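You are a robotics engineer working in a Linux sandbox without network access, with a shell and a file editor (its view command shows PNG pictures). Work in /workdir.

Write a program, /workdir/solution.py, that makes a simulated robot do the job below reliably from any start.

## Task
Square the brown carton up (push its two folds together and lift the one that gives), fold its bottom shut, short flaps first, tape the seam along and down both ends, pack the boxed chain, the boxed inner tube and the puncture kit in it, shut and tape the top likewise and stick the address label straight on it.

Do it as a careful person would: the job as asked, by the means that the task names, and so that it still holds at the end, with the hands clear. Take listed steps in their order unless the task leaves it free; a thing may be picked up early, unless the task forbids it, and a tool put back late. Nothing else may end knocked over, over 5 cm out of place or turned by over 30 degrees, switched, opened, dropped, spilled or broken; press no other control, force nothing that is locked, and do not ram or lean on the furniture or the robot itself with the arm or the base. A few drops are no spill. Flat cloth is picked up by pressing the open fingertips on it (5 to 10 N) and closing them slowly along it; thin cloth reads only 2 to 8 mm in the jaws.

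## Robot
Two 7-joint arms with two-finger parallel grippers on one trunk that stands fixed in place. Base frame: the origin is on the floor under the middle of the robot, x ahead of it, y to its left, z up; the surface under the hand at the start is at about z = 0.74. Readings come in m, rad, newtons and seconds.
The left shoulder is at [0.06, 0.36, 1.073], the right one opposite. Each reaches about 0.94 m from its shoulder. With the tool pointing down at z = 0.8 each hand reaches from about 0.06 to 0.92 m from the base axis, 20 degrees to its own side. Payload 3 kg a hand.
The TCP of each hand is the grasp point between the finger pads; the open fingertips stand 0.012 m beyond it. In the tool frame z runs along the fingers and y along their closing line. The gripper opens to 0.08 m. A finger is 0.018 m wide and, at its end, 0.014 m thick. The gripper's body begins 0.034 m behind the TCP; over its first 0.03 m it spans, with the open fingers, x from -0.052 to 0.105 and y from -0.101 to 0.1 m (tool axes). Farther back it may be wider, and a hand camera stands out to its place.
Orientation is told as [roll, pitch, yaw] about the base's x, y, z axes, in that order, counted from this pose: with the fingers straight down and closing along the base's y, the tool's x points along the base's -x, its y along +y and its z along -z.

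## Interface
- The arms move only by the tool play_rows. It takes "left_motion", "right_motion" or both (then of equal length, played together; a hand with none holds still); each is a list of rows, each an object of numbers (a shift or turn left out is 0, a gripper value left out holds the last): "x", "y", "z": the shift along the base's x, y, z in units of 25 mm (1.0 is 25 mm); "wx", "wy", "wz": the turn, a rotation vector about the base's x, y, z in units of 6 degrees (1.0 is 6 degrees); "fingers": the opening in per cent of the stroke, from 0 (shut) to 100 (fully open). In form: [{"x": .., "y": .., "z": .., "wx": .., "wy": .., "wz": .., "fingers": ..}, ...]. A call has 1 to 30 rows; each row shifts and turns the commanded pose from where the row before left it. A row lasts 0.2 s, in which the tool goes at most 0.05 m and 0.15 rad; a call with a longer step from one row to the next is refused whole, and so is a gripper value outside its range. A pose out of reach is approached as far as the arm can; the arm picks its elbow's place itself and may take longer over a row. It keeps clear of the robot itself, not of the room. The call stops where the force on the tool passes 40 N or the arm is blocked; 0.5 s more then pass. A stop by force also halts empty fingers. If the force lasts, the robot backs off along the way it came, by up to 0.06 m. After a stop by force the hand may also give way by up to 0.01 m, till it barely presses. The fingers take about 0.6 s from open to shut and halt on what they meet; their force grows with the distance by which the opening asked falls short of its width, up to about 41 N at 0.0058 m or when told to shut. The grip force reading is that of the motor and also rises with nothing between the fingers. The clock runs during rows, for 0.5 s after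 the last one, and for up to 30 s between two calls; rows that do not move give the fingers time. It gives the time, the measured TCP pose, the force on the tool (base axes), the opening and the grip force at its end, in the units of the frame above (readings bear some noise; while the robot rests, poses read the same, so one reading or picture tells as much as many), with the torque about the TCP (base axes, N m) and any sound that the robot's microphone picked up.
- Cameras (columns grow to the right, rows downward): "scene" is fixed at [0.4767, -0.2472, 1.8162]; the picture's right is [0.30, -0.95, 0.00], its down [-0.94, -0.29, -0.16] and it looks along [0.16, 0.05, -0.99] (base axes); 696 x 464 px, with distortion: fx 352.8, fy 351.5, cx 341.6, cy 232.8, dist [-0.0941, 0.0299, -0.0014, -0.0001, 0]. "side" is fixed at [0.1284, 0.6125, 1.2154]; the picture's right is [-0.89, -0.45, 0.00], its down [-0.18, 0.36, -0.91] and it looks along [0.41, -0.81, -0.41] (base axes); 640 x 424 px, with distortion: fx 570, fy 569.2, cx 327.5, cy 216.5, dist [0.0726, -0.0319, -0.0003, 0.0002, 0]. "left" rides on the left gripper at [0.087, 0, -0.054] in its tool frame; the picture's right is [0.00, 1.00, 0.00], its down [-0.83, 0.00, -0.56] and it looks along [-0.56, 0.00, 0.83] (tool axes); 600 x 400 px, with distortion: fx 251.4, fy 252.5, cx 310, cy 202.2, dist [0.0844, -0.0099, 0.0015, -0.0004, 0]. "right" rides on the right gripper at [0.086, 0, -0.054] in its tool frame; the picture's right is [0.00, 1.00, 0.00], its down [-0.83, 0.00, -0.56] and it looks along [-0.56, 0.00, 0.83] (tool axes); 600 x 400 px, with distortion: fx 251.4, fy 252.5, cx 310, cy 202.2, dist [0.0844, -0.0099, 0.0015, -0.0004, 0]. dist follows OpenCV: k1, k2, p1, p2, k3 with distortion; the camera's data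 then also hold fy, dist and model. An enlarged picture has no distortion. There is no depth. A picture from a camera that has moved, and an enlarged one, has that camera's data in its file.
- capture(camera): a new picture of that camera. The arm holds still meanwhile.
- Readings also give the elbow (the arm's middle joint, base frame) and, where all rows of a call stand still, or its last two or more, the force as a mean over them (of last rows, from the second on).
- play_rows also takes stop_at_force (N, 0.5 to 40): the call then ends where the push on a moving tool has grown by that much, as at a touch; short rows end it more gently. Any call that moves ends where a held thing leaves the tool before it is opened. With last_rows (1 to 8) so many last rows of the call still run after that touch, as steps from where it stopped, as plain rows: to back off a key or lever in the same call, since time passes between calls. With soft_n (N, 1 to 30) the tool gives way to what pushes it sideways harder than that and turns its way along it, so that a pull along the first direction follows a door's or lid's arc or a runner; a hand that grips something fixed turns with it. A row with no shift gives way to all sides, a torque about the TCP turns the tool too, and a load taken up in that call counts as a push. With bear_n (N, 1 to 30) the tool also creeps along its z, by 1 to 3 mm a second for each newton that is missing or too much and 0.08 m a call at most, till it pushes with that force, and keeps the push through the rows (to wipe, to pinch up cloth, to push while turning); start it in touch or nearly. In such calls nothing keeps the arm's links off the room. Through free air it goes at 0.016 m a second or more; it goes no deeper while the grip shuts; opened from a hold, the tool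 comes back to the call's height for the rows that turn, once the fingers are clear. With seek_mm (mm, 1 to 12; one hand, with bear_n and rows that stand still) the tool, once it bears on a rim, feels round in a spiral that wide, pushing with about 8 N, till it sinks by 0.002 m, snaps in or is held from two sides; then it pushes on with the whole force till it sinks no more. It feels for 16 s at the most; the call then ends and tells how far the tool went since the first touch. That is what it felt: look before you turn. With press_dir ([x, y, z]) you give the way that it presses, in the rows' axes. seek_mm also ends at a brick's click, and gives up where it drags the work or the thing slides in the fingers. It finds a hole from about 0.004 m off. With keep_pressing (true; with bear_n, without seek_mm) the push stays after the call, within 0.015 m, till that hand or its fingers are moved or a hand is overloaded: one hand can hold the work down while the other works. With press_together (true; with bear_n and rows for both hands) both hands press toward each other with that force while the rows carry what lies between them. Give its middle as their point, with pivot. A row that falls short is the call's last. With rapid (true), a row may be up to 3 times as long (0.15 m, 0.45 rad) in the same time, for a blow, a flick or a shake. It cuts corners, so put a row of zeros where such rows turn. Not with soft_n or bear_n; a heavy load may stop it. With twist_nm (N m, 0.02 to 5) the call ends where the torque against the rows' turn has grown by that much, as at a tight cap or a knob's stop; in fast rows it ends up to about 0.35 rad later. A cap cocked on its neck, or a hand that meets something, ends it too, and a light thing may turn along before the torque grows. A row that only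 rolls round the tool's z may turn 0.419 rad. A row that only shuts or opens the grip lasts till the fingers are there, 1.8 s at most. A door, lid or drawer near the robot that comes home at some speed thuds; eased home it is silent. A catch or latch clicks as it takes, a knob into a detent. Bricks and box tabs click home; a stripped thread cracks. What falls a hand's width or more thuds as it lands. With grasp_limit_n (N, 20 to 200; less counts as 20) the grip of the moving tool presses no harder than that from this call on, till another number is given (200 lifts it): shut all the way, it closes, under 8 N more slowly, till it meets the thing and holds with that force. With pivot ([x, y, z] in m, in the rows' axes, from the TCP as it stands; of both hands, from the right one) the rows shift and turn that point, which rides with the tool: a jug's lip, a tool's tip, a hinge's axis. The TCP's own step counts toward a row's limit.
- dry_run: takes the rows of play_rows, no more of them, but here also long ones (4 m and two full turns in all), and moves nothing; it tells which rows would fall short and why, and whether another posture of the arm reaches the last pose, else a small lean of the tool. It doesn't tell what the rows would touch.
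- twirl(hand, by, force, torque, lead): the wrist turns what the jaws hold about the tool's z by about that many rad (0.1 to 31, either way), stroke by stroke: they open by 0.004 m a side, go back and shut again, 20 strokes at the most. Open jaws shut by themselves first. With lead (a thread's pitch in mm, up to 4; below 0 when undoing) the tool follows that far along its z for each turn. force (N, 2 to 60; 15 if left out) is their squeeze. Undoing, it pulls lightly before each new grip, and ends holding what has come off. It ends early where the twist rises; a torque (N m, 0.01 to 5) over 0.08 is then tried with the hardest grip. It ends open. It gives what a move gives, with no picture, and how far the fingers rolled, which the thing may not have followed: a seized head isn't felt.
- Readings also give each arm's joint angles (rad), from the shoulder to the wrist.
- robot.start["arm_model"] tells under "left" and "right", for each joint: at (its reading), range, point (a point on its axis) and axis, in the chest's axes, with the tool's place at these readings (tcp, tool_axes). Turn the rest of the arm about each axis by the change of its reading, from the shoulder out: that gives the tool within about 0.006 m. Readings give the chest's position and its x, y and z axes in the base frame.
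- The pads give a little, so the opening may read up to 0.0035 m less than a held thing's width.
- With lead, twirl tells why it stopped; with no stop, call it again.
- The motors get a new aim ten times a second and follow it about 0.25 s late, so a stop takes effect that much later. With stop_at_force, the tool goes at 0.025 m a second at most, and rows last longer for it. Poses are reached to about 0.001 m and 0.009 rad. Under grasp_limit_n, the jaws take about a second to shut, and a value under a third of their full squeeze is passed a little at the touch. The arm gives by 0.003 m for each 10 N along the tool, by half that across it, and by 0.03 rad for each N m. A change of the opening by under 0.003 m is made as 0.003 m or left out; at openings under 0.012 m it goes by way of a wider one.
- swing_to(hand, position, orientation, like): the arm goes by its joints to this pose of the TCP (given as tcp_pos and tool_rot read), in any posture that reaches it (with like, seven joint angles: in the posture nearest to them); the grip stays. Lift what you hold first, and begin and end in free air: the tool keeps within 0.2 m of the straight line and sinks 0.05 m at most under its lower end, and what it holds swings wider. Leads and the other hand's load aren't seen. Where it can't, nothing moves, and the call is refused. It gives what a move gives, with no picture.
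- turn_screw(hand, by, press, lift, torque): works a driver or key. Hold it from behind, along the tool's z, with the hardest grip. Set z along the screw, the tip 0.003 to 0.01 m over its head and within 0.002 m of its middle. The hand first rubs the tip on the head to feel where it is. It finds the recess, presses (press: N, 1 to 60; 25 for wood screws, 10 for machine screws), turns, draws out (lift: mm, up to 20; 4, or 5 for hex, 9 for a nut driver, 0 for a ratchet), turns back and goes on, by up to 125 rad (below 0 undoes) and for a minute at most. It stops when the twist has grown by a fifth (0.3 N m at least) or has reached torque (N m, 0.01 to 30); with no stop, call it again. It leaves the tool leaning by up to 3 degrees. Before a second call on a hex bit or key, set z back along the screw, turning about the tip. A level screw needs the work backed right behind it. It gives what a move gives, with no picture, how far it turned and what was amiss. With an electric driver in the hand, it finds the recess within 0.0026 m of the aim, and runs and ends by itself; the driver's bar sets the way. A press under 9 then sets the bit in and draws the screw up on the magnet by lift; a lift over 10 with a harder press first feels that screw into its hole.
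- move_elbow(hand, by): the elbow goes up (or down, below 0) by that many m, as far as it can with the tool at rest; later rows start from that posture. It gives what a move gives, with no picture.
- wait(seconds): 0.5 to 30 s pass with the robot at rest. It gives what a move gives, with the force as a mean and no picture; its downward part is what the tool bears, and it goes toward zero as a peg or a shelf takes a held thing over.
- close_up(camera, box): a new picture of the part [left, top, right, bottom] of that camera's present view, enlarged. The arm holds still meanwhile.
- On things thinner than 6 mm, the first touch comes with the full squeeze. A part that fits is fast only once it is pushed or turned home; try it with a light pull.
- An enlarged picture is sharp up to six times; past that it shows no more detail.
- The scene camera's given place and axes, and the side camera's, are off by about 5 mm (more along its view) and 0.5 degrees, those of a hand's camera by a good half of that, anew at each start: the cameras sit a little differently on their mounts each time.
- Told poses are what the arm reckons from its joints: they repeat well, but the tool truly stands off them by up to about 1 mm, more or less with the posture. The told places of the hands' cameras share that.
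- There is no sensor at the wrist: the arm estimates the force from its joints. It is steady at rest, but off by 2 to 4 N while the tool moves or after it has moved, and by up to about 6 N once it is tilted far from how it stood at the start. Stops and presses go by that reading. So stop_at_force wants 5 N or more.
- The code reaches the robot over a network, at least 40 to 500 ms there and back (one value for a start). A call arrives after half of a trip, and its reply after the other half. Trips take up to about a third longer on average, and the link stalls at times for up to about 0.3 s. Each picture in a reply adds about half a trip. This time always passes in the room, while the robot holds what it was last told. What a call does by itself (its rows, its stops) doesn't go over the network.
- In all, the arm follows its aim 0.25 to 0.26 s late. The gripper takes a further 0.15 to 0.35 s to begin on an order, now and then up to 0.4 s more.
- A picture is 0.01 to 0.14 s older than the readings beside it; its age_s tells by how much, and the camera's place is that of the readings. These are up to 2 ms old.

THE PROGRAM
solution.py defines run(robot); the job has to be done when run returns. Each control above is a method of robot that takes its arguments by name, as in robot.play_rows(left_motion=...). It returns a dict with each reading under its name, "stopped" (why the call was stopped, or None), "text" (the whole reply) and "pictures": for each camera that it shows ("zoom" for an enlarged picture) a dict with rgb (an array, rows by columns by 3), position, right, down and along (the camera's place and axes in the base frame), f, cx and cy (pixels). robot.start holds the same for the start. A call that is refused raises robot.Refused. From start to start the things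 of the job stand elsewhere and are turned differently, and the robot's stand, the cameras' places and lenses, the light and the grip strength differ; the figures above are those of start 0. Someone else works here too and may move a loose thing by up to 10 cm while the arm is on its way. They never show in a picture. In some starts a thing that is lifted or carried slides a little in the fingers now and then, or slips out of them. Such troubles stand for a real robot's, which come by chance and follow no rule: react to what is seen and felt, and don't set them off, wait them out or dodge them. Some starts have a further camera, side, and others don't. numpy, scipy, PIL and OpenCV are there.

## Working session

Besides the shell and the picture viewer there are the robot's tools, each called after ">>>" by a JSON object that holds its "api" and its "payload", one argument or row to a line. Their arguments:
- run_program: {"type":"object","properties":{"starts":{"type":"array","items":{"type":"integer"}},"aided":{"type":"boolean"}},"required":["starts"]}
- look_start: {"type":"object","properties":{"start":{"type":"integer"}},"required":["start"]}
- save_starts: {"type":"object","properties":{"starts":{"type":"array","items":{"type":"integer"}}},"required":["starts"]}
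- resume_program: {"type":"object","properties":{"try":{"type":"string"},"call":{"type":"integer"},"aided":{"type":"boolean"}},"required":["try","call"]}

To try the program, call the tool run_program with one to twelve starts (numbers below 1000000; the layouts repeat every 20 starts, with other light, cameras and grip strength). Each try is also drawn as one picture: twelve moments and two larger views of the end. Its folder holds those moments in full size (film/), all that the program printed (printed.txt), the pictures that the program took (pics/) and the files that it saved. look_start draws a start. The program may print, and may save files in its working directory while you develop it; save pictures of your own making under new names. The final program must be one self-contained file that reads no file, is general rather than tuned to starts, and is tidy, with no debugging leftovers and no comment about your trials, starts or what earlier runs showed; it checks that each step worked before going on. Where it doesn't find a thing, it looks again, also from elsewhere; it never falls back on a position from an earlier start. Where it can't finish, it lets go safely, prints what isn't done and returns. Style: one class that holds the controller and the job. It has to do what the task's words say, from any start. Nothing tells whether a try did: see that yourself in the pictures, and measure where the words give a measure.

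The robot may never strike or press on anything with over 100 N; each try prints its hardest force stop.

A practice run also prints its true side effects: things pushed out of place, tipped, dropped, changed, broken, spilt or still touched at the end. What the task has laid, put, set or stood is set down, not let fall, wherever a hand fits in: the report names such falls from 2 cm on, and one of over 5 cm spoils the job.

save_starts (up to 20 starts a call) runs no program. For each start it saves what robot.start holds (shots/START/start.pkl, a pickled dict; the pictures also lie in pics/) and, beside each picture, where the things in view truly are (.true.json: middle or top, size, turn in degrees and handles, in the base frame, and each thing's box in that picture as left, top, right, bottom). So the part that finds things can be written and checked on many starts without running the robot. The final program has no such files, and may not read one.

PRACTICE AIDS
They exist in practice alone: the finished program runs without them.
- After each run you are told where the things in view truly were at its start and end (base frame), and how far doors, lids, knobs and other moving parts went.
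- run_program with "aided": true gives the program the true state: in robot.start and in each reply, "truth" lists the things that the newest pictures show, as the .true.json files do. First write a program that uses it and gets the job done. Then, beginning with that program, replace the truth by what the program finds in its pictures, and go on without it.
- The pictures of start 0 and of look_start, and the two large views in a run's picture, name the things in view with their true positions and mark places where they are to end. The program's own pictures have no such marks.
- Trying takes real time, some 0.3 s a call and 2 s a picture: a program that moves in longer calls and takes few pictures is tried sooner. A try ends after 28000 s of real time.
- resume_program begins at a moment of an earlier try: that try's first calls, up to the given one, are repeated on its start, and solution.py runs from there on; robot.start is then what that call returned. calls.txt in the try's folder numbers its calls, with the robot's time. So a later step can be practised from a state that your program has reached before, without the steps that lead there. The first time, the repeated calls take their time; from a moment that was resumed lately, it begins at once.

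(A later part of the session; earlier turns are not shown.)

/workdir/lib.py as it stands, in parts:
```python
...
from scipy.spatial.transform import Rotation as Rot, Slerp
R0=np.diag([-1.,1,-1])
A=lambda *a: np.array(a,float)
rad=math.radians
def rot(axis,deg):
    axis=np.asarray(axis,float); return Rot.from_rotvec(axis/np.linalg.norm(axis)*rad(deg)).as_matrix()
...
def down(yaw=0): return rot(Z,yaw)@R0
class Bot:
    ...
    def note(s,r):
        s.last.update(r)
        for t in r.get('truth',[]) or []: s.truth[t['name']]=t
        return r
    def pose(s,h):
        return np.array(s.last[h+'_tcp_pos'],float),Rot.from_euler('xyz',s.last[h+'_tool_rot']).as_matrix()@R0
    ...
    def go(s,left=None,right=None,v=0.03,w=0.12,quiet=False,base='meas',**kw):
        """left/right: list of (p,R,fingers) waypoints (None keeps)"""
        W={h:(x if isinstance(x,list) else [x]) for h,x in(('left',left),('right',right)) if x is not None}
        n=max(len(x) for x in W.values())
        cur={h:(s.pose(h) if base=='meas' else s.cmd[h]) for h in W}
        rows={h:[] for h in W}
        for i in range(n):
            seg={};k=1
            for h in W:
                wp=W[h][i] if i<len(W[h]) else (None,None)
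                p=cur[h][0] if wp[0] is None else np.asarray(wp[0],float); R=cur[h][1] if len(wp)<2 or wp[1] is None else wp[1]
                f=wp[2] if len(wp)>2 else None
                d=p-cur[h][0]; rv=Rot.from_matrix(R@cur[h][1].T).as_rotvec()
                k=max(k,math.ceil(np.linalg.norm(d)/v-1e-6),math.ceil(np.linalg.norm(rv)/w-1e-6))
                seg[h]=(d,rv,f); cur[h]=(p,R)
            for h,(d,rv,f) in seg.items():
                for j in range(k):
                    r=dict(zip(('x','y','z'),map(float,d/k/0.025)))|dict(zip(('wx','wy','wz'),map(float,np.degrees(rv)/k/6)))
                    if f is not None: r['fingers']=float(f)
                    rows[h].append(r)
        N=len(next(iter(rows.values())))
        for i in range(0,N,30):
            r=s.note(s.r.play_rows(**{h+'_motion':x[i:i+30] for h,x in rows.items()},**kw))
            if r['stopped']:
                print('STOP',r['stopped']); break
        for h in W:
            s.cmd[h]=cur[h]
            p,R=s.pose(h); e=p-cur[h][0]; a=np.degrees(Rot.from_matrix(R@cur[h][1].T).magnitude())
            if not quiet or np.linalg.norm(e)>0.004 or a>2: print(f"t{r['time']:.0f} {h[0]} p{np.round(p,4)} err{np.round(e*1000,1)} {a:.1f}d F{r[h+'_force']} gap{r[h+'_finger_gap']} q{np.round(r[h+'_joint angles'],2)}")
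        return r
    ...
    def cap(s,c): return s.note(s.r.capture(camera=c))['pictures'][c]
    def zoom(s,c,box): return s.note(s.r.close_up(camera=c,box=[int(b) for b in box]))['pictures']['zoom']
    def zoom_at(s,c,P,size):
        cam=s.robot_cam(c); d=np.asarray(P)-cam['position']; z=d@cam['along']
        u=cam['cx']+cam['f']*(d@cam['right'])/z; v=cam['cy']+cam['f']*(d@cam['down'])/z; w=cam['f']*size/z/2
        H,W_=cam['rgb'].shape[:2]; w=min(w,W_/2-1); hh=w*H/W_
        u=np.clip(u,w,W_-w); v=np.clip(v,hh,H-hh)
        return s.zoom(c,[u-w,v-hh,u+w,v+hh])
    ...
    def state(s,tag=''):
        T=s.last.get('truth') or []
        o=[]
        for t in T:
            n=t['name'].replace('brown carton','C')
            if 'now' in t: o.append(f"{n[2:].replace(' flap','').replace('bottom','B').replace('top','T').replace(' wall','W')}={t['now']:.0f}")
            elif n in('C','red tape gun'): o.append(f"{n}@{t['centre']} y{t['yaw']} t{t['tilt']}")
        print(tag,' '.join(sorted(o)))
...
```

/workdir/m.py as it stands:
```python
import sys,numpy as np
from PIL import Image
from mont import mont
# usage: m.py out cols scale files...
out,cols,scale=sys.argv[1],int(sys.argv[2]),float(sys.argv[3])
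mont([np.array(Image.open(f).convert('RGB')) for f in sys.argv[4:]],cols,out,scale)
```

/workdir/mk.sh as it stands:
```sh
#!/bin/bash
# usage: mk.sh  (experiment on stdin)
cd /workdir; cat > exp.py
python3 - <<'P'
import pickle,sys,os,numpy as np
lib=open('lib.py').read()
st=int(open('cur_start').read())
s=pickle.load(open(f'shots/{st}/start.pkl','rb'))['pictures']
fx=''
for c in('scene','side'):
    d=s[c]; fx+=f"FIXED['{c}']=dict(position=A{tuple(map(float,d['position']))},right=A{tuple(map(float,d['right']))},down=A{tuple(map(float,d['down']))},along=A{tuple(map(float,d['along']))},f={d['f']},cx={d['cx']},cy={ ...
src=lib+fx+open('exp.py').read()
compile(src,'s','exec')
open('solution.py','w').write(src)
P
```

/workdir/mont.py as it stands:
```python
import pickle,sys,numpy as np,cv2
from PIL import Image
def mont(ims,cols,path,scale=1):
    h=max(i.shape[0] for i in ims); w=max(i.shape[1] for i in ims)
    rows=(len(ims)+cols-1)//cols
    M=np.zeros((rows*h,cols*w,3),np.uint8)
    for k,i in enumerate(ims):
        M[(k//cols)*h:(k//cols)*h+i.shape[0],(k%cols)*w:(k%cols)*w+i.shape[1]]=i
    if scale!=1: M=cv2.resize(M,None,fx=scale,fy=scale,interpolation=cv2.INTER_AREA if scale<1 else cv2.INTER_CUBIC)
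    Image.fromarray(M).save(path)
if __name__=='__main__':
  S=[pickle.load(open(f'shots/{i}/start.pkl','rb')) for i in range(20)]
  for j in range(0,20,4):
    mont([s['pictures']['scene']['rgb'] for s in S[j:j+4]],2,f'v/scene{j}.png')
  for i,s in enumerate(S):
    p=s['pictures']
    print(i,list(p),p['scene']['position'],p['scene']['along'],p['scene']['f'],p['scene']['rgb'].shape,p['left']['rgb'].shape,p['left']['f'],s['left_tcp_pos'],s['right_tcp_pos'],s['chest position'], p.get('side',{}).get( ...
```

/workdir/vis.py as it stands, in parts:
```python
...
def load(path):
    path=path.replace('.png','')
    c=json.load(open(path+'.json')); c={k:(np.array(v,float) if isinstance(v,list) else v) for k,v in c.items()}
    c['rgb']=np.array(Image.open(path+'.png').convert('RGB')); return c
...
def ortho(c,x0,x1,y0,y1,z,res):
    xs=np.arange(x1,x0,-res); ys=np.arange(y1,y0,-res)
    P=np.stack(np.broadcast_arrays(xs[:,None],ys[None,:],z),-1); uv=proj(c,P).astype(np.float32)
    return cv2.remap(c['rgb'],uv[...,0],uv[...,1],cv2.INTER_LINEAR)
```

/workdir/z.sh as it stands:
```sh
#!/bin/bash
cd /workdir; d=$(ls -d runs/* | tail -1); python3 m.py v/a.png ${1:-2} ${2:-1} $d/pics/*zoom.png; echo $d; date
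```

View /workdir/v/a.png

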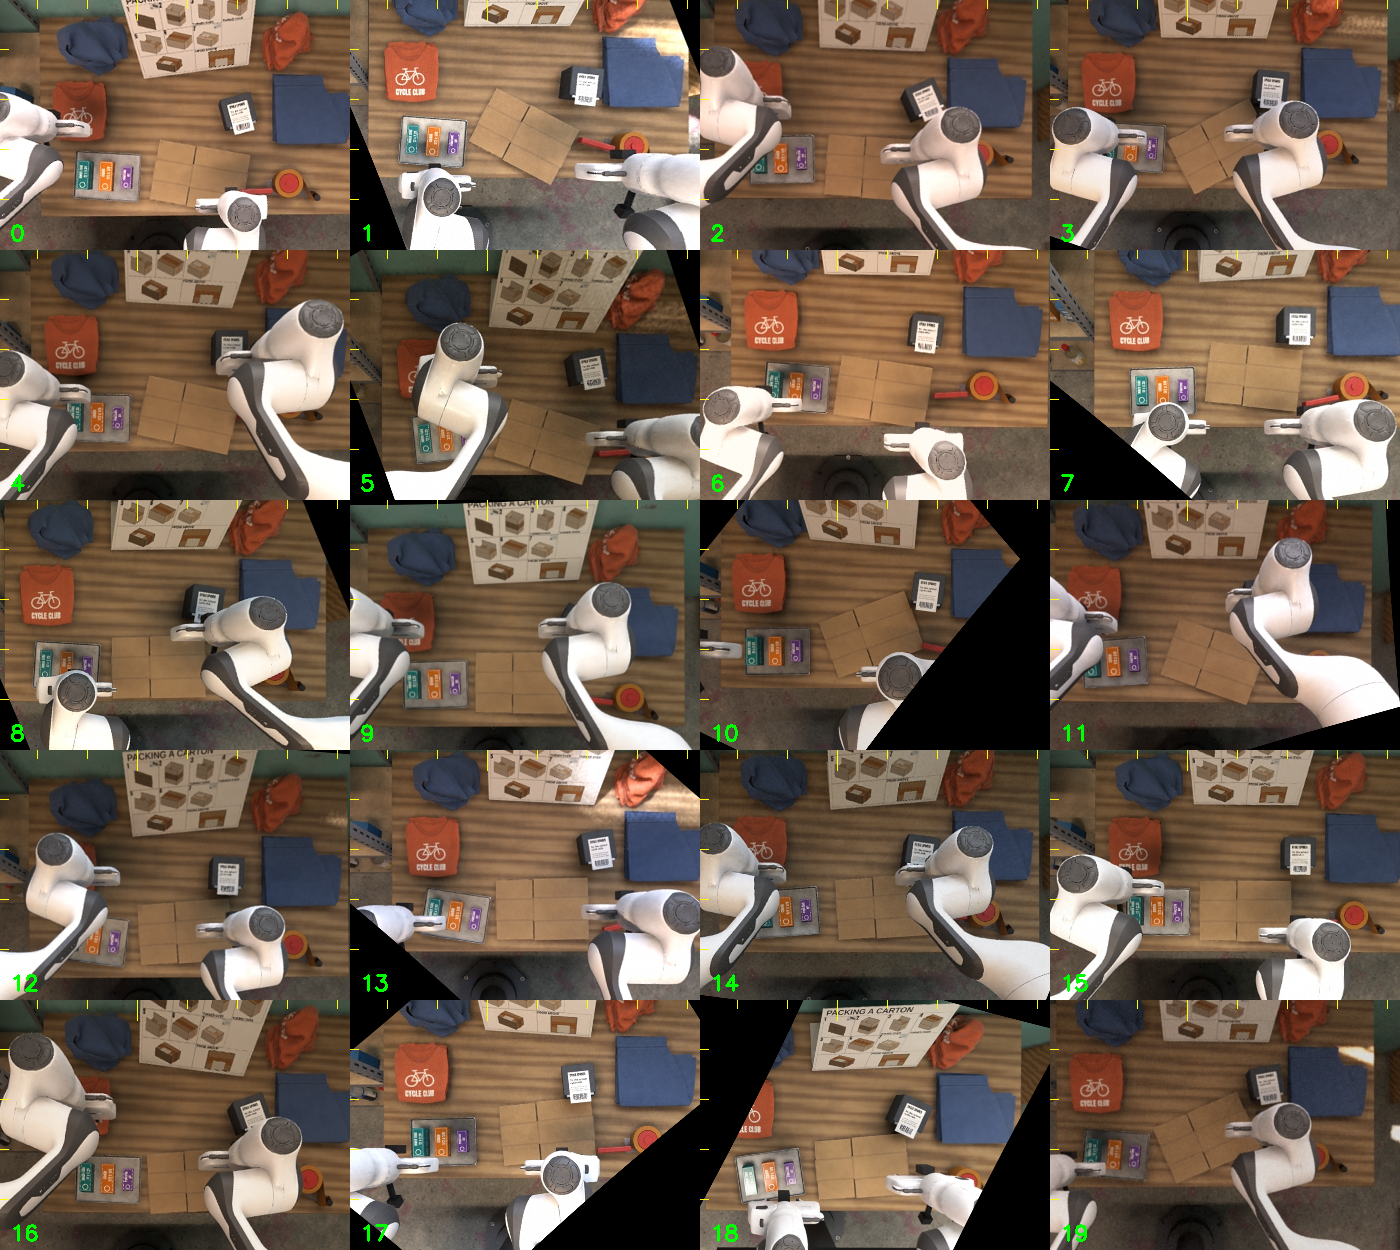

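```bash
cd /workdir; echo 14 > cur_start; ./mk.sh <<'E'
def run(robot):
    b=Bot(robot)
    b.go(right=(A(.35,-.5,1.0),down(45)),left=(A(.35,.4,1.0),down(-45)),quiet=True)
    b.cap('scene'); b.state()
    t=b.truth['brown carton']; c=np.array(t['centre']); c[2]=.74; yaw=t['yaw']; u=rot(Z,yaw)@X; v=np.cross(Z,u)
    # drag a little to the left
    P=c+u*.15
    b.go(right=(P+Z*.05,down(yaw+90),100),quiet=True)
    b.go(right=(P+Z*.015,),v=.005,stop_at_force=6); b.state()
    b.go(right=(b.pose('right')[0]-u*.02,),v=.005); b.state()
    b.go(right=(b.pose('right')[0]+Z*.08,),quiet=True); b.state()
    t=b.truth['brown carton']; c=np.array(t['centre']); c[2]=.74; yaw=t['yaw']; u=rot(Z,yaw)@X; v=np.cross(Z,u)
    L=c-u*.11; Rf=c+u*.26; H=c+u*.11
    RL=rot(v,-10)@down(yaw); RR=rot(v,10)@down(yaw+180)
    tipL=lambda P,R=RL:(P-R@A(-.009,0,.012),R)   # inner lower corner of the finger
    tipR=lambda P,R=RR:(P-R@A(-.009,0,.012),R)
    b.go(left=tipL(L-u*.01+Z*.1)+(60,),right=tipR(Rf+u*.012+Z*.1)+(60,),quiet=True)
    b.go(left=tipL(L-u*.01+Z*.005),right=tipR(Rf+u*.012+Z*.005),v=.015)
    b.go(left=tipL(L-u*.004+Z*.005),v=.005)
    b.go(right=tipR(Rf-u*.01+Z*.005),v=.003,stop_at_force=8); b.state()
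    b.zoom_at('side',c+u*.07,0.5)
    for a in (5,10,20,35,50):
        b.go(right=tipR(H+(u*math.cos(rad(a))+Z*math.sin(rad(a)))*.15-u*0.002+Z*0.0),v=.01); b.state(a)
    b.zoom_at('side',c+u*.07,0.5)
    b.go(right=(b.pose('right')[0]+u*.06,),v=.01); b.state('rel')
    b.note(robot.wait(seconds=3)); b.state('3s')
E
```

```text
(no output)
```

>>> {"api": "run_program", "payload": {
  "starts": [14],
  "aided": true
}}

```text
start 14: the program ran to its end; ended at 38 s after 19 calls; force stops 3, the hardest at 48 N; side effects: none; picture: runs/007_start14/film.png
truly, at the start (base frame, m): brown carton middle [0.569, -0.099, 0.742], turned -86.0 degrees; boxed chain middle [0.553, 0.209, 0.757], turned 4.0 degrees; brown carton inside top [0.53, -0.102, 0.819], turned -86.0 degrees; boxed inner tube middle [0.547, 0.289, 0.766], turned 4.0 degrees; puncture kit middle [0.56, 0.129, 0.756], turned 4.0 degrees; address label middle [0.744, -0.305, 0.815], turned -98.0 degrees; brown carton back wall middle [0.579, -0.249, 0.751], turned to 178.0 degrees (shut 90.0, open 0.0); brown carton back top flap middle [0.663, -0.244, 0.751], turned to 0.0 degrees (shut 90.0, open 0.0); brown carton right wall middle [0.581, -0.284, 0.744], turned to 2.0 degrees (shut 90.0, open 0.0); brown carton right top flap middle [0.661, -0.279, 0.744], turned to 0.0 degrees (shut 90.0, open 0.0); brown carton back bottom flap middle [0.495, -0.254, 0.751], turned to 0.0 degrees (shut 90.0, open 0.0); order tray middle [0.553, 0.209, 0.747], turned -86.0 degrees; brown carton right bottom flap middle [0.501, -0.289, 0.744], turned to -0.0 degrees (shut 90.0, open 0.0); label feeder middle [0.769, -0.309, 0.777], turned -98.0 degrees; brown carton front top flap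 middle [0.653, -0.094, 0.742], turned to 0.0 degrees (shut 90.0, open 0.0); brown carton left wall middle [0.567, -0.064, 0.749], turned to 2.0 degrees (shut 90.0, open 0.0)
truly, at the end (base frame, m): brown carton middle [0.57, -0.098, 0.742], turned -87.0 degrees; boxed chain middle [0.553, 0.209, 0.757], turned 4.0 degrees; brown carton inside top [0.531, -0.1, 0.819], turned -87.0 degrees; boxed inner tube middle [0.547, 0.289, 0.766], turned 4.0 degrees; puncture kit middle [0.56, 0.129, 0.756], turned 4.0 degrees; address label middle [0.744, -0.305, 0.815], turned -98.0 degrees; brown carton left wall middle [0.568, -0.063, 0.749], turned to 2.0 degrees (shut 90.0, open 0.0); brown carton left bottom flap middle [0.488, -0.067, 0.749], turned to 0.0 degrees (shut 90.0, open 0.0); brown carton left top flap middle [0.648, -0.058, 0.749], turned to 0.0 degrees (shut 90.0, open 0.0); brown carton front bottom flap middle [0.486, -0.102, 0.742], turned to 0.1 degrees (shut 90.0, open 0.0); brown carton front top flap middle [0.654, -0.093, 0.742], turned to 0.0 degrees (shut 90.0, open 0.0); brown carton right wall middle [0.58, -0.283, 0.744], turned to 2.0 degrees (shut 90.0, open 0.0); brown carton right top flap middle [0.66, -0.278, 0.744], turned to 0.0 degrees (shut 90.0, open 0.0); brown carton back wall middle [0.578, -0.247, 0.751], turned to 178.0 degrees (shut 90.0, open 0.0); brown carton right bottom flap middle [0.501, -0.287, 0.744], turned to 0.3 degrees (shut 90.0, open 0.0); red tape gun middle [0.544, -0.496, 0.769], turned -96.0 degrees
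truly, parts that move: brown carton back wall turns from 90 (shut) to 0 (open) degrees: 178 at the start, 178 to 178 on the way, 178 at the end; brown carton back top flap turns from 90 (shut) to 0 (open) degrees: 0 at the start, 0 to 0 on the way, 0 at the end; brown carton right wall turns from 90 (shut) to 0 (open) degrees: 2 at the start, 2 to 2 on the way, 2 at the end; brown carton right top flap turns from 90 (shut) to 0 (open) degrees: 0 at the start, 0 to 0 on the way, 0 at the end; brown carton back bottom flap turns from 90 (shut) to 0 (open) degrees: 0 at the start, 0 to 0 on the way, 0 at the end; brown carton right bottom flap turns from 90 (shut) to 0 (open) degrees: -0 at the start, -0 to 0.3 on the way, 0.3 at the end; brown carton front top flap turns from 90 (shut) to 0 (open) degrees: 0 at the start, 0 to 0 on the way, 0 at the end; brown carton left wall turns from 90 (shut) to 0 (open) degrees: 2 at the start, 2 to 2 on the way, 2 at the end
e tool changed by as much as was asked; the commanded pose now lies on the row's line, as far along as the tool got
t24 r p[ 0.5905 -0.3808  0.7972] err[  3.3 -21.5  41.9] 0.4d F[-0.6, -0.7, 2.3] gap0.0479 q[-0.36  0.48  0.28  2.25  0.1   0.47 -1.84]
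 C@[0.569, -0.099, 0.745] y-86.0 t1 back T=0 backW=178 front B=0 front T=0 left B=0 left T=0 leftW=2 right B=0 right T=0 rightW=2
STOP stopped in row 4 (right hand): the force on the tool passed its limit at 48 N (the readings are from after the stop); the commanded pose is now the measured one
t26 r p[ 0.5947 -0.3788  0.7957] err[  7.  -12.1  32.4] 1.9d F[-2.0, 2.5, 6.0] gap0.0479 q[-0.33  0.49  0.26  2.22  0.07  0.5  -1.8 ]
5 C@[0.569, -0.099, 0.745] y-86.0 t2 back T=0 backW=178 front B=0 front T=0 left B=0 left T=0 leftW=2 right B=0 right T=0 rightW=2
STOP stopped in row 3 (right hand): the force on the tool passed its limit at 42 N (the readings are from after the stop); the commanded pose is now the measured one
t27 r p[ 0.5954 -0.3756  0.796 ] err[  7.8 -10.6  19.7] 1.5d F[-0.1, 2.2, 2.8] gap0.0479 q[-0.33  0.49  0.26  2.23  0.06  0.48 -1.8 ]
10 C@[0.57, -0.098, 0.745] y-87.0 t2 back T=0 backW=178 front B=0 front T=0 left B=0 left T=0 leftW=2 right B=0 right T=0 rightW=2
t28 r p[ 0.5863 -0.3586  0.8001] err[-0.8 -0.3 -1.5] 0.7d F[-2.2, -0.3, -1.4] gap0.0479 q[-0.34  0.46  0.3   2.28  0.1   0.44 -1.8 ]
20 C@[0.57, -0.098, 0.742] y-87.0 t0 back B=0 back T=0 backW=178 front B=0 left B=0 left T=0 leftW=2 right B=0 right T=0 rightW=2
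t30 r p[ 0.5856 -0.34    0.8369] err[-0.3  0.2  0.6] 0.4d F[-1.2, 0.4, 1.9] gap0.0479 q[-0.33  0.37  0.33  2.3   0.12  0.51 -1.77]
35 C@[0.57, -0.098, 0.742] y-87.0 t0 back T=0 backW=178 front B=0 front T=0 left B=0 left T=0 leftW=2 right B=0 right T=0 rightW=2
t32 r p[ 0.5839 -0.3135  0.8655] err[-0.1  0.3  0.3] 0.3d F[-1.0, -0.6, 0.2] gap0.0479 q[-0.3   0.3   0.35  2.31  0.13  0.57 -1.71]
50 C@[0.57, -0.098, 0.742] y-87.0 t0 back T=0 backW=178 front B=0 front T=0 left B=0 left T=0 leftW=2 right B=0 right T=0 rightW=2
t34 r p[ 0.5882 -0.3735  0.8648] err[ 0.1 -0.1 -0.7] 0.2d F[-0.5, 1.5, -0.1] gap0.0479 q[-0.38  0.3   0.32  2.28  0.14  0.6  -1.82]
rel C@[0.57, -0.098, 0.742] y-87.0 t0 backW=178 front B=0 front T=0 left B=0 left T=0 leftW=2 red tape gun@[0.544, -0.496, 0.769] y-96.0 t0 right B=0 right T=0 rightW=2
3s C@[0.57, -0.098, 0.742] y-87.0 t0 backW=178 front B=0 front T=0 left B=0 left T=0 leftW=2 red tape gun@[0.544, -0.496, 0.769] y-96.0 t0 right B=0 right T=0 rightW=2
```

```bash
cd /workdir; ./z.sh
```

```text
runs/007_start14
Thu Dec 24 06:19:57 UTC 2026
```

View /workdir/v/a.png

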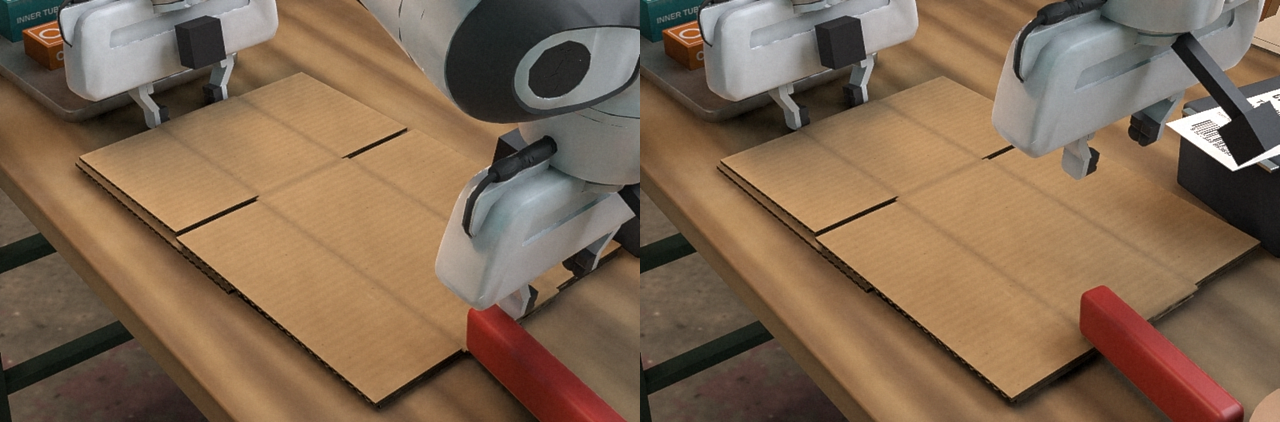

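```bash
cd /workdir; head -c 1800 runs/007_start14/printed.txt; python3 - <<'E'
from vis import *
import cv2
from PIL import Image
c=load('runs/007_start14/pics/002_scene'); im=ortho(c,.3,1.1,-.8,.45,.745,.00125); Image.fromarray(im).save('v/a.png')
E
```

```text
 C@[0.569, -0.099, 0.742] y-86.0 t0 back B=0 backW=178 red tape gun@[0.543, -0.515, 0.769] y-98.0 t0 right B=-0 rightW=2
STOP stopped in row 7 (right hand): the force on the tool changed by as much as was asked; the commanded pose now lies on the row's line, as far along as the tool got
t9 r p[ 0.5794 -0.2497  0.7649] err[-0.1 -1.1  9.9] 0.2d F[-1.4, 0.9, 2.9] gap0.0799 q[ 0.24  0.53 -0.03  2.25  0.05  0.35  0.11]
 C@[0.57, -0.099, 0.742] y-86.0 t0 back B=0 back T=0 backW=178 front B=0 front T=0 leftW=2 right B=-0 right T=0 rightW=2
t11 r p[ 0.5789 -0.2293  0.7653] err[0.9 0.4 0.4] 0.2d F[-2.4, -0.3, 0.0] gap0.0799 q[ 0.28  0.54 -0.03  2.24  0.04  0.36  0.15]
 C@[0.569, -0.099, 0.742] y-86.0 t0 back B=0 back T=0 backW=178 front B=0 front T=0 left T=0 leftW=2 right B=-0 right T=0 rightW=2
 C@[0.569, -0.099, 0.742] y-86.0 t0 back B=0 back T=0 backW=178 front B=0 front T=0 left T=0 leftW=2 right B=-0 right T=0 rightW=2
STOP stopped in row 6 (right hand): the force on the tool passed its limit at 40 N (the readings are from after the stop); the commanded pose is now the measured one
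t19 l p[0.5606 0.0331 0.7928] err[ 0.7  1.5 37.5] 0.1d F[0.1, 1.7, -0.5] gap0.0479 q[ 0.46  0.58  0.11  2.09  0.22  0.38 -1.15]
t19 r p[ 0.5905 -0.3809  0.7968] err[ 1.8  0.4 41.5] 0.4d F[-1.3, -0.2, 2.5] gap0.0482 q[-0.36  0.48  0.28  2.25  0.1   0.47 -1.84]
t22 l p[0.56   0.0247 0.7561] err[-0.3 -0.9  0.8] 0.2d F[-1.0, 0.9, 0.0] gap0.0479 q[ 0.47  0.68  0.12  2.05  0.21  0.33 -1.15]
STOP stopped in row 3 (right hand): the force on the tool changed by as much as was asked; the commanded pose now lies on the row's line, as far along as the tool got
t24 r p[ 0.5905 -0.3808  0.7972] err[  3.3 -21.5  41.9] 0.4d F[-0.6, -0.7, 2.3] gap0.0479 q[-0.36  0.48  0.28  2.25  0.1   0.47 -1.84]
 C@[0.569, -0.
```

View /workdir/v/a.png

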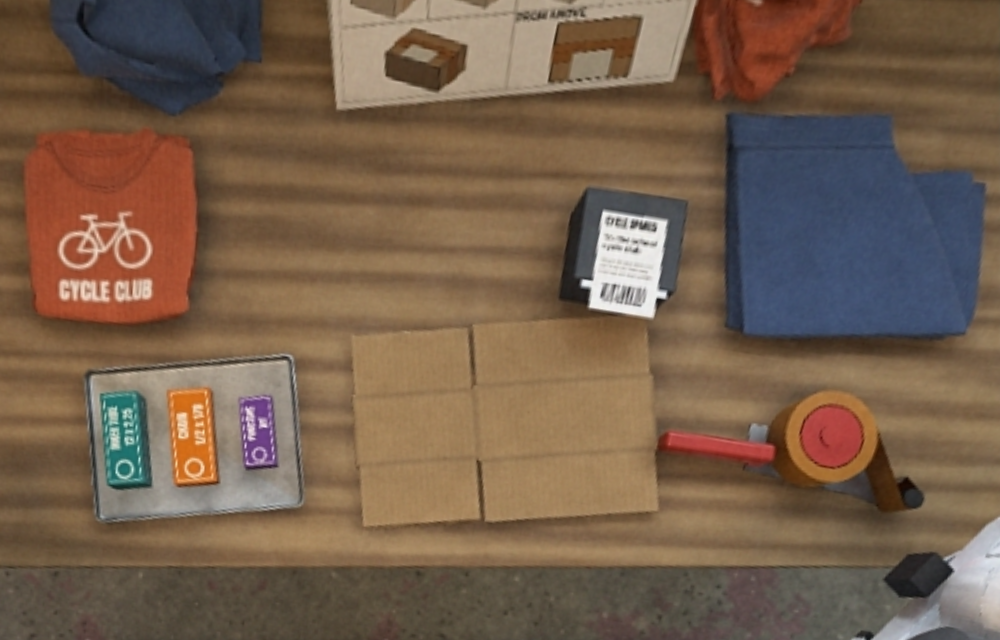

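```bash
cd /workdir; python3 - <<'E'
s=open('lib.py').read()
s=s.replace("R0=np.diag","import builtins\ndef print(*a):\n    with open('log.txt','a') as f: builtins.print(*a,file=f)\nR0=np.diag",1)
s=s.replace("print('STOP',r['stopped'])","print('STOP',r['stopped'][:75])")
s=s.replace("""o.append(f"{n[2:].replace(' flap','').replace('bottom','B').replace('top','T').replace(' wall','W')}={t['now']:.0f}")""","""o.append(f"{n[2]}{n.split()[2][0].upper()}{t['now']:.0f}")""")
open('lib.py','w').write(s)
E
cat > z.sh <<'E'
#!/bin/bash
cd /workdir; d=$(ls -d runs/* | tail -1); ls $d/pics/*zoom.png >/dev/null 2>&1 && python3 m.py v/a.png ${1:-2} ${2:-1} $d/pics/*zoom.png; echo $d $(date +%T); cat $d/log.txt
E
./mk.sh <<'E'
def run(robot):
    b=Bot(robot)
    b.go(right=(A(.35,-.5,1.0),down(45)),left=(A(.35,.4,1.0),down(-45)),quiet=True)
    b.cap('scene'); b.state()
    t=b.truth['brown carton']; c=np.array(t['centre']); c[2]=.74; yaw=t['yaw']; u=rot(Z,yaw)@X; v=np.cross(Z,u)
    P=c+u*.075
    b.go(right=(P+Z*.05,down(yaw+90),100),quiet=True)
    b.go(right=(P+Z*.015,),v=.005,stop_at_force=6); b.state()
    b.go(right=(b.pose('right')[0]-Z*.003,),v=.005); b.state()
    b.go(right=(b.pose('right')[0]-u*.034,),v=.005,bear_n=8); b.state()
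    b.go(right=(b.pose('right')[0]+Z*.08,),quiet=True); b.state()
    t=b.truth['brown carton']; c=np.array(t['centre']); c[2]=.74; yaw=t['yaw']; u=rot(Z,yaw)@X; v=np.cross(Z,u)
    L=c-u*.11; Rf=c+u*.26; H=c+u*.11
    RL=rot(v,-5)@down(yaw); RR=rot(v,5)@down(yaw+180)
    tipL=lambda P,R=RL:(P-R@A(-.009,0,.012),R)   # inner lower corner of the finger
    tipR=lambda P,R=RR:(P-R@A(-.009,0,.012),R)
    b.go(left=tipL(L-u*.008+Z*.1)+(60,),right=tipR(Rf+u*.008+Z*.1)+(60,),quiet=True)
    b.go(left=tipL(L-u*.008+Z*.003),right=tipR(Rf+u*.008+Z*.003),v=.015)
    b.go(left=tipL(L-u*.002+Z*.003),v=.005)
    b.go(right=tipR(Rf-u*.015+Z*.003),v=.003,stop_at_force=12); b.state()
    b.zoom_at('side',c+u*.07,0.5)
    for a in (3,6,10,20,35,50):
        b.go(right=tipR(H+(u*math.cos(rad(a))+Z*math.sin(rad(a)))*.15-u*0.002+Z*0.0),v=.01); b.state(a)
    b.zoom_at('side',c+u*.07,0.5)
    b.go(right=(b.pose('right')[0]+u*.06,),v=.01); b.state('rel')
    b.note(robot.wait(seconds=3)); b.state('3s')
E
```

```text
(no output)
```

>>> {"api": "run_program", "payload": {
  "starts": [14],
  "aided": true
}}

```text
start 14: the program ran to its end; ended at 38 s after 21 calls; force stops 2, the hardest at 46 N; side effects: none; picture: runs/008_start14/film.png
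truly, at the start (base frame, m): brown carton middle [0.569, -0.099, 0.742], turned -86.0 degrees; boxed chain middle [0.553, 0.209, 0.757], turned 4.0 degrees; brown carton inside top [0.53, -0.102, 0.819], turned -86.0 degrees; boxed inner tube middle [0.547, 0.289, 0.766], turned 4.0 degrees; puncture kit middle [0.56, 0.129, 0.756], turned 4.0 degrees; address label middle [0.744, -0.305, 0.815], turned -98.0 degrees; brown carton back wall middle [0.579, -0.249, 0.751], turned to 178.0 degrees (shut 90.0, open 0.0); brown carton back top flap middle [0.663, -0.244, 0.751], turned to 0.0 degrees (shut 90.0, open 0.0); brown carton right wall middle [0.581, -0.284, 0.744], turned to 2.0 degrees (shut 90.0, open 0.0); brown carton right top flap middle [0.661, -0.279, 0.744], turned to 0.0 degrees (shut 90.0, open 0.0); brown carton back bottom flap middle [0.495, -0.254, 0.751], turned to 0.0 degrees (shut 90.0, open 0.0); order tray middle [0.553, 0.209, 0.747], turned -86.0 degrees; brown carton right bottom flap middle [0.501, -0.289, 0.744], turned to -0.0 degrees (shut 90.0, open 0.0); label feeder middle [0.769, -0.309, 0.777], turned -98.0 degrees; brown carton front top flap middle [0.653, -0.094, 0.742], turned to 0.0 degrees (shut 90.0, open 0.0); brown carton left wall middle [0.567, -0.064, 0.749], turned to 2.0 degrees (shut 90.0, open 0.0)
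truly, at the end (base frame, m): brown carton middle [0.569, -0.069, 0.742], turned -86.0 degrees; boxed chain middle [0.553, 0.209, 0.757], turned 4.0 degrees; brown carton inside top [0.529, -0.072, 0.818], turned -86.0 degrees; boxed inner tube middle [0.547, 0.289, 0.766], turned 4.0 degrees; puncture kit middle [0.56, 0.129, 0.756], turned 4.0 degrees; address label middle [0.744, -0.305, 0.815], turned -98.0 degrees; brown carton left wall middle [0.567, -0.034, 0.748], turned to 2.0 degrees (shut 90.0, open 0.0); brown carton left bottom flap middle [0.487, -0.039, 0.748], turned to 0.0 degrees (shut 90.0, open 0.0); brown carton left top flap middle [0.646, -0.029, 0.748], turned to 0.0 degrees (shut 90.0, open 0.0); brown carton front bottom flap middle [0.485, -0.075, 0.742], turned to 0.0 degrees (shut 90.0, open 0.0); brown carton front top flap middle [0.652, -0.064, 0.742], turned to 0.1 degrees (shut 90.0, open 0.0); brown carton right wall middle [0.581, -0.254, 0.744], turned to 2.0 degrees (shut 90.0, open 0.0); order tray middle [0.553, 0.209, 0.747], turned -86.0 degrees; brown carton back wall middle [0.578, -0.219, 0.751], turned to 178.0 degrees (shut 90.0, open 0.0); brown carton right top flap middle [0.66, -0.249, 0.744], turned to 0.0 degrees (shut 90.0, open 0.0); brown carton right bottom flap middle [0.501, -0.259, 0.744], turned to -0.0 degrees (shut 90.0, open 0.0)
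truly, parts that move: brown carton back wall turns from 90 (shut) to 0 (open) degrees: 178 at the start, 178 to 178 on the way, 178 at the end; brown carton back top flap turns from 90 (shut) to 0 (open) degrees: 0 at the start, 0 to 0 on the way, 0 at the end; brown carton right wall turns from 90 (shut) to 0 (open) degrees: 2 at the start, 2 to 2 on the way, 2 at the end; brown carton right top flap turns from 90 (shut) to 0 (open) degrees: 0 at the start, 0 to 0 on the way, 0 at the end; brown carton back bottom flap turns from 90 (shut) to 0 (open) degrees: 0 at the start, 0 to 0 on the way, 0 at the end; brown carton right bottom flap turns from 90 (shut) to 0 (open) degrees: -0 at the start, -0 to -0 on the way, -0 at the end; brown carton front top flap turns from 90 (shut) to 0 (open) degrees: 0 at the start, 0 to 0.1 on the way, 0.1 at the end; brown carton left wall turns from 90 (shut) to 0 (open) degrees: 2 at the start, 2 to 2 on the way, 2 at the end
```

```bash
cd /workdir; ./z.sh
```

```text
runs/008_start14 06:21:59
 C@[0.569, -0.099, 0.742] y-86.0 t0 bB0 bW178 rB-0 rW2 red tape gun@[0.543, -0.515, 0.769] y-98.0 t0
STOP stopped in row 7 (right hand): the force on the tool changed by as much as 
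t10 r p[ 0.5742 -0.1731  0.7651] err[-0.   0.7 10.1] 0.4d F[-1.1, -0.1, 2.6] gap0.0799 q[ 0.33  0.56  0.01  2.19 -0.02  0.4   0.3 ]
 C@[0.569, -0.099, 0.742] y-86.0 t0 bB0 bT0 bW178 fB0 fT0 lB0 lT0 lW2 rT0 rW2
t10 r p[ 0.5742 -0.173   0.7647] err[0.  0.1 2.6] 0.2d F[-3.5, -0.6, 8.3] gap0.0799 q[ 0.34  0.56  0.01  2.19 -0.02  0.39  0.3 ]
 C@[0.569, -0.099, 0.742] y-86.0 t0 bB0 bT0 bW178 fB0 fT0 lB0 lT0 lW2 rT0 rW2
t13 r p[ 0.5736 -0.1404  0.7649] err[ 1.8 -1.3  0.2] 0.2d F[-1.6, -3.5, 8.1] gap0.0799 q[ 0.39  0.58  0.01  2.15 -0.02  0.41  0.36]
 C@[0.569, -0.07, 0.742] y-86.0 t0 bB0 bT0 bW178 fB0 fT0 lB0 lT0 lW2 rT0 rW2
 C@[0.569, -0.069, 0.742] y-86.0 t0 bB0 bT0 bW178 fB0 fT0 lB0 lT0 lW2 rB-0 rW2
STOP stopped in row 7 (right hand): the force on the tool passed its limit at 40
t20 l p[0.5604 0.059  0.7533] err[ 0.3  0.3 -0.9] 0.3d F[-1.5, 1.3, -0.4] gap0.0479 q[ 0.44  0.65  0.09  2.08  0.05  0.36 -1.04]
t20 r p[ 0.5898 -0.3464  0.766 ] err[ 1.4 -0.1 11.8] 5.8d F[-1.8, 0.3, -0.3] gap0.0479 q[-0.27  0.54  0.25  2.31 -0.1   0.22 -1.61]
t22 l p[0.5606 0.0524 0.754 ] err[ 0.1 -0.3 -0.2] 0.3d F[-0.7, 1.5, -0.5] gap0.0479 q[ 0.45  0.66  0.09  2.07  0.05  0.37 -1.03]
STOP stopped in row 4 (right hand): the force on the tool changed by as much as 
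t23 r p[ 0.5892 -0.3446  0.7659] err[  2.4 -21.2  11.7] 5.7d F[-4.9, -0.5, 2.3] gap0.0479 q[-0.26  0.54  0.24  2.31 -0.1   0.22 -1.59]
 C@[0.569, -0.069, 0.742] y-86.0 t0 bT0 bW178 fB0 fT0 lB0 lT0 lW2 rB-0 rT0 rW2
t25 r p[ 0.5876 -0.3421  0.7678] err[-0.1 -5.9  8.8] 4.6d F[-13.7, -12.0, 16.6] gap0.0479 q[-0.26  0.54  0.25  2.3  -0.08  0.26 -1.57]
3 C@[0.569, -0.069, 0.742] y-86.0 t0 bT0 bW178 fB0 fT0 lB0 lT0 lW2 rB-0 rT0 rW2
STOP stopped in row 1 (right hand): the force on the tool passed its limit at 46
t26 r p[ 0.5879 -0.3422  0.7697] err[ 0.3 -6.7  2.9] 4.8d F[-3.3, 0.5, -0.4] gap0.0479 q[-0.27  0.53  0.26  2.31 -0.08  0.26 -1.57]
6 C@[0.569, -0.069, 0.742] y-86.0 t0 bT0 bW178 fB0 fT0 lB0 lT0 lW2 rB-0 rT0 rW2
t27 r p[ 0.5858 -0.3369  0.7783] err[-1.7 -2.8  1.1] 0.6d F[-7.9, -4.9, 5.0] gap0.0479 q[-0.24  0.51  0.25  2.27 -0.1   0.39 -1.56]
10 C@[0.569, -0.069, 0.742] y-86.0 t0 bB0 bT0 bW178 fB0 lB0 lT0 lW2 rB-0 rT0 rW2
t29 r p[ 0.5885 -0.3246  0.8013] err[ 1.4  2.7 -1.2] 1.6d F[-1.0, 0.6, -1.6] gap0.0479 q[-0.24  0.46  0.28  2.26 -0.08  0.46 -1.58]
20 C@[0.569, -0.069, 0.742] y-86.0 t0 bB0 bT0 bW178 fB0 lB0 lT0 lW2 rB-0 rT0 rW2
t30 r p[ 0.5855 -0.31    0.8368] err[-0.3 -0.7 -0.4] 0.2d F[-1.4, -0.8, 1.7] gap0.0479 q[-0.25  0.36  0.31  2.3  -0.04  0.5  -1.56]
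35 C@[0.569, -0.069, 0.742] y-86.0 t0 bT0 bW178 fB0 fT0 lB0 lT0 lW2 rB-0 rT0 rW2
t32 r p[ 0.584  -0.2825  0.8665] err[0.  0.4 0.4] 0.4d F[-2.3, -0.5, 0.3] gap0.0479 q[-0.22  0.3   0.34  2.3  -0.03  0.56 -1.5 ]
50 C@[0.569, -0.069, 0.742] y-86.0 t0 bT0 bW178 fB0 fT0 lB0 lT0 lW2 rB-0 rT0 rW2
t34 r p[ 0.5881 -0.3423  0.8659] err[-0.1  0.1 -0.6] 0.1d F[0.0, 1.9, 1.3] gap0.0479 q[-0.3   0.3   0.31  2.3  -0.01  0.57 -1.63]
rel C@[0.569, -0.069, 0.742] y-86.0 t0 bW178 fB0 fT0 lB0 lT0 lW2 rB-0 rT0 rW2
3s C@[0.569, -0.069, 0.742] y-86.0 t0 bW178 fB0 fT0 lB0 lT0 lW2 rB-0 rT0 rW2
```

View /workdir/v/a.png

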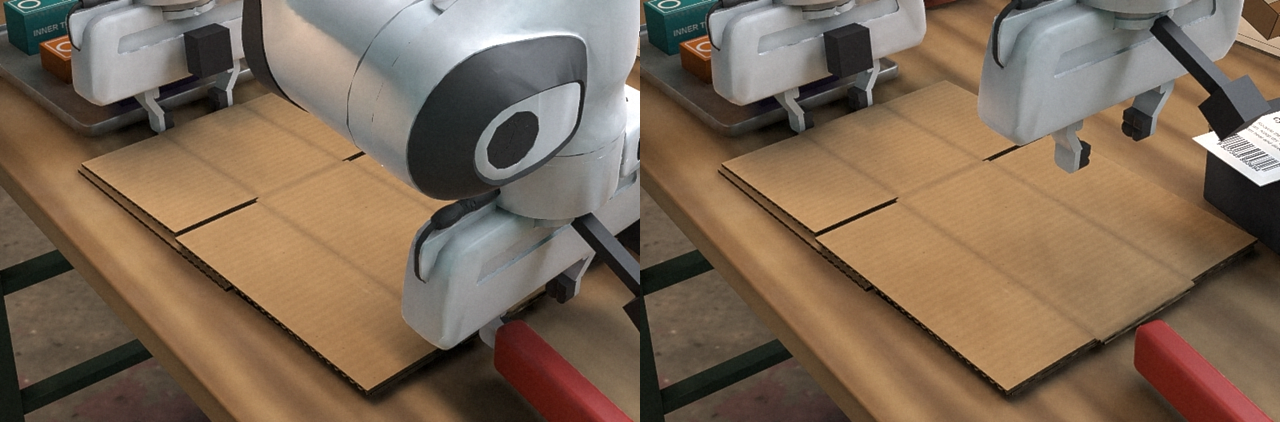

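```bash
cd /workdir; sed -i "s/b.pose('right')\[0\]-u\*.034,/b.pose('right')[0]-u*.036-v*.06,/" exp.py; cp exp.py e.tmp; ./mk.sh < e.tmp
```

```text
(no output)
```

>>> {"api": "run_program", "payload": {
  "starts": [14],
  "aided": true
}}

```text
start 14: the program ran to its end; ended at 40 s after 21 calls; force stops 0; side effects: none; picture: runs/009_start14/film.png
truly, at the start (base frame, m): brown carton middle [0.569, -0.099, 0.742], turned -86.0 degrees; boxed chain middle [0.553, 0.209, 0.757], turned 4.0 degrees; brown carton inside top [0.53, -0.102, 0.819], turned -86.0 degrees; boxed inner tube middle [0.547, 0.289, 0.766], turned 4.0 degrees; puncture kit middle [0.56, 0.129, 0.756], turned 4.0 degrees; address label middle [0.744, -0.305, 0.815], turned -98.0 degrees; brown carton back wall middle [0.579, -0.249, 0.751], turned to 178.0 degrees (shut 90.0, open 0.0); brown carton back top flap middle [0.663, -0.244, 0.751], turned to 0.0 degrees (shut 90.0, open 0.0); brown carton right wall middle [0.581, -0.284, 0.744], turned to 2.0 degrees (shut 90.0, open 0.0); brown carton right top flap middle [0.661, -0.279, 0.744], turned to 0.0 degrees (shut 90.0, open 0.0); brown carton back bottom flap middle [0.495, -0.254, 0.751], turned to 0.0 degrees (shut 90.0, open 0.0); order tray middle [0.553, 0.209, 0.747], turned -86.0 degrees; brown carton right bottom flap middle [0.501, -0.289, 0.744], turned to -0.0 degrees (shut 90.0, open 0.0); label feeder middle [0.769, -0.309, 0.777], turned -98.0 degrees; brown carton front top flap middle [0.653, -0.094, 0.742], turned to 0.0 degrees (shut 90.0, open 0.0); brown carton left wall middle [0.567, -0.064, 0.749], turned to 2.0 degrees (shut 90.0, open 0.0)
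truly, at the end (base frame, m): brown carton middle [0.508, -0.064, 0.742], turned -85.0 degrees; boxed chain middle [0.553, 0.209, 0.757], turned 4.0 degrees; brown carton inside top [0.468, -0.067, 0.818], turned -85.0 degrees; boxed inner tube middle [0.547, 0.289, 0.766], turned 4.0 degrees; puncture kit middle [0.56, 0.129, 0.756], turned 4.0 degrees; address label middle [0.744, -0.305, 0.815], turned -98.0 degrees; brown carton left wall middle [0.504, -0.029, 0.748], turned to 2.0 degrees (shut 90.0, open 0.0); brown carton left top flap middle [0.584, -0.022, 0.748], turned to 0.0 degrees (shut 90.0, open 0.0); brown carton left bottom flap middle [0.425, -0.036, 0.748], turned to 0.0 degrees (shut 90.0, open 0.0); brown carton front top flap middle [0.591, -0.056, 0.742], turned to 0.1 degrees (shut 90.0, open 0.0); brown carton front bottom flap middle [0.424, -0.071, 0.742], turned to 0.1 degrees (shut 90.0, open 0.0); brown carton right wall middle [0.524, -0.248, 0.744], turned to 2.0 degrees (shut 90.0, open 0.0); order tray middle [0.553, 0.209, 0.747], turned -86.0 degrees; brown carton right top flap middle [0.603, -0.241, 0.744], turned to 0.0 degrees (shut 90.0, open 0.0); brown carton back wall middle [0.521, -0.213, 0.751], turned to 178.0 degrees (shut 90.0, open 0.0); brown carton right bottom flap middle [0.444, -0.255, 0.744], turned to -0.0 degrees (shut 90.0, open 0.0)
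truly, parts that move: brown carton back wall turns from 90 (shut) to 0 (open) degrees: 178 at the start, 178 to 178 on the way, 178 at the end; brown carton back top flap turns from 90 (shut) to 0 (open) degrees: 0 at the start, 0 to 0 on the way, 0 at the end; brown carton right wall turns from 90 (shut) to 0 (open) degrees: 2 at the start, 2 to 2 on the way, 2 at the end; brown carton right top flap turns from 90 (shut) to 0 (open) degrees: 0 at the start, 0 to 0 on the way, 0 at the end; brown carton back bottom flap turns from 90 (shut) to 0 (open) degrees: 0 at the start, 0 to 0 on the way, 0 at the end; brown carton right bottom flap turns from 90 (shut) to 0 (open) degrees: -0 at the start, -0 to -0 on the way, -0 at the end; brown carton front top flap turns from 90 (shut) to 0 (open) degrees: 0 at the start, 0 to 0.1 on the way, 0.1 at the end; brown carton left wall turns from 90 (shut) to 0 (open) degrees: 2 at the start, 2 to 2 on the way, 2 at the end
```

```bash
cd /workdir; ./z.sh | tail -22
```

```text
 C@[0.509, -0.069, 0.742] y-85.0 t0 bB0 bT0 bW178 fB0 fT0 lB0 lT0 lW2 rB-0 rW2
t22 l p[0.4987 0.0584 0.7544] err[ 0.9 -0.1  0.2] 0.2d F[0.1, 1.2, 0.3] gap0.0479 q[ 0.48  0.56  0.11  2.27  0.06  0.26 -0.97]
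t22 r p[ 0.5336 -0.3461  0.7547] err[ 0.4 -0.1  0.5] 0.2d F[-1.2, 1.2, 1.1] gap0.0479 q[-0.18  0.48  0.18  2.43  0.02  0.24 -1.7 ]
t23 l p[0.4977 0.0528 0.7544] err[-0.7  0.3  0.2] 0.2d F[0.3, 1.3, -0.6] gap0.0479 q[ 0.49  0.57  0.1   2.26  0.06  0.26 -0.96]
STOP stopped in row 8 (right hand): the force on the tool changed by as much as 
t26 r p[ 0.5325 -0.3308  0.7546] err[ 1.3 -7.8  0.4] 0.2d F[-0.8, -2.2, 0.7] gap0.0479 q[-0.15  0.48  0.18  2.43  0.02  0.24 -1.66]
 C@[0.508, -0.063, 0.742] y-85.0 t0 bB0 bT0 bW178 fT0 lB0 lT0 lW2 rB-0 rT0 rW2
t27 r p[ 0.5321 -0.3361  0.7586] err[-0.2 -0.3 -0.4] 0.2d F[0.0, 1.8, -0.4] gap0.0479 q[-0.17  0.47  0.18  2.44  0.02  0.25 -1.68]
3 C@[0.508, -0.064, 0.742] y-85.0 t0 bT0 bW178 fB0 fT0 lB0 lT0 lW2 rB-0 rT0 rW2
t28 r p[ 0.5323 -0.3353  0.7668] err[ 0.  -0.1 -0. ] 0.2d F[-0.5, -0.1, -1.4] gap0.0479 q[-0.17  0.44  0.19  2.44  0.02  0.27 -1.67]
6 C@[0.508, -0.064, 0.742] y-85.0 t0 bT0 bW178 fB0 fT0 lB0 lT0 lW2 rB-0 rT0 rW2
t29 r p[ 0.5315 -0.3335  0.7765] err[-0.7  0.2 -0.7] 0.4d F[-2.1, 0.4, 0.0] gap0.0479 q[-0.17  0.42  0.2   2.46  0.02  0.28 -1.67]
10 C@[0.508, -0.064, 0.742] y-85.0 t0 bT0 bW178 fB0 fT0 lB0 lT0 lW2 rB-0 rT0 rW2
t31 r p[ 0.5315 -0.3267  0.8027] err[-0.1  0.3  0.2] 0.4d F[0.5, -0.7, 0.0] gap0.0479 q[-0.19  0.34  0.23  2.47  0.05  0.34 -1.68]
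20 C@[0.508, -0.064, 0.742] y-85.0 t0 bT0 bW178 fB0 fT0 lB0 lT0 lW2 rB-0 rT0 rW2
t32 r p[ 0.5303 -0.3094  0.838 ] err[ 0.3 -0.4  0.8] 0.2d F[-1.3, -0.2, -1.7] gap0.0479 q[-0.17  0.24  0.25  2.49  0.06  0.42 -1.64]
35 C@[0.508, -0.064, 0.742] y-85.0 t0 bT0 bW178 fB0 fT0 lB0 lT0 lW2 rB-0 rT0 rW2
t34 r p[ 0.5271 -0.2826  0.8658] err[-0.6  0.  -0.3] 0.3d F[-1.1, 0.3, -1.3] gap0.0479 q[-0.14  0.16  0.29  2.49  0.08  0.49 -1.6 ]
50 C@[0.508, -0.064, 0.742] y-85.0 t0 bT0 bW178 fB0 fT0 lB0 lT0 lW2 rB-0 rT0 rW2
t36 r p[ 0.5326 -0.3428  0.8655] err[ 0.3 -0.4 -0.3] 0.2d F[-0.1, 1.5, 0.0] gap0.0479 q[-0.22  0.16  0.24  2.49  0.1   0.51 -1.74]
rel C@[0.508, -0.064, 0.742] y-85.0 t0 bW178 fB0 fT0 lB0 lT0 lW2 rB-0 rT0 rW2
3s C@[0.508, -0.064, 0.742] y-85.0 t0 bW178 fB0 fT0 lB0 lT0 lW2 rB-0 rT0 rW2
```

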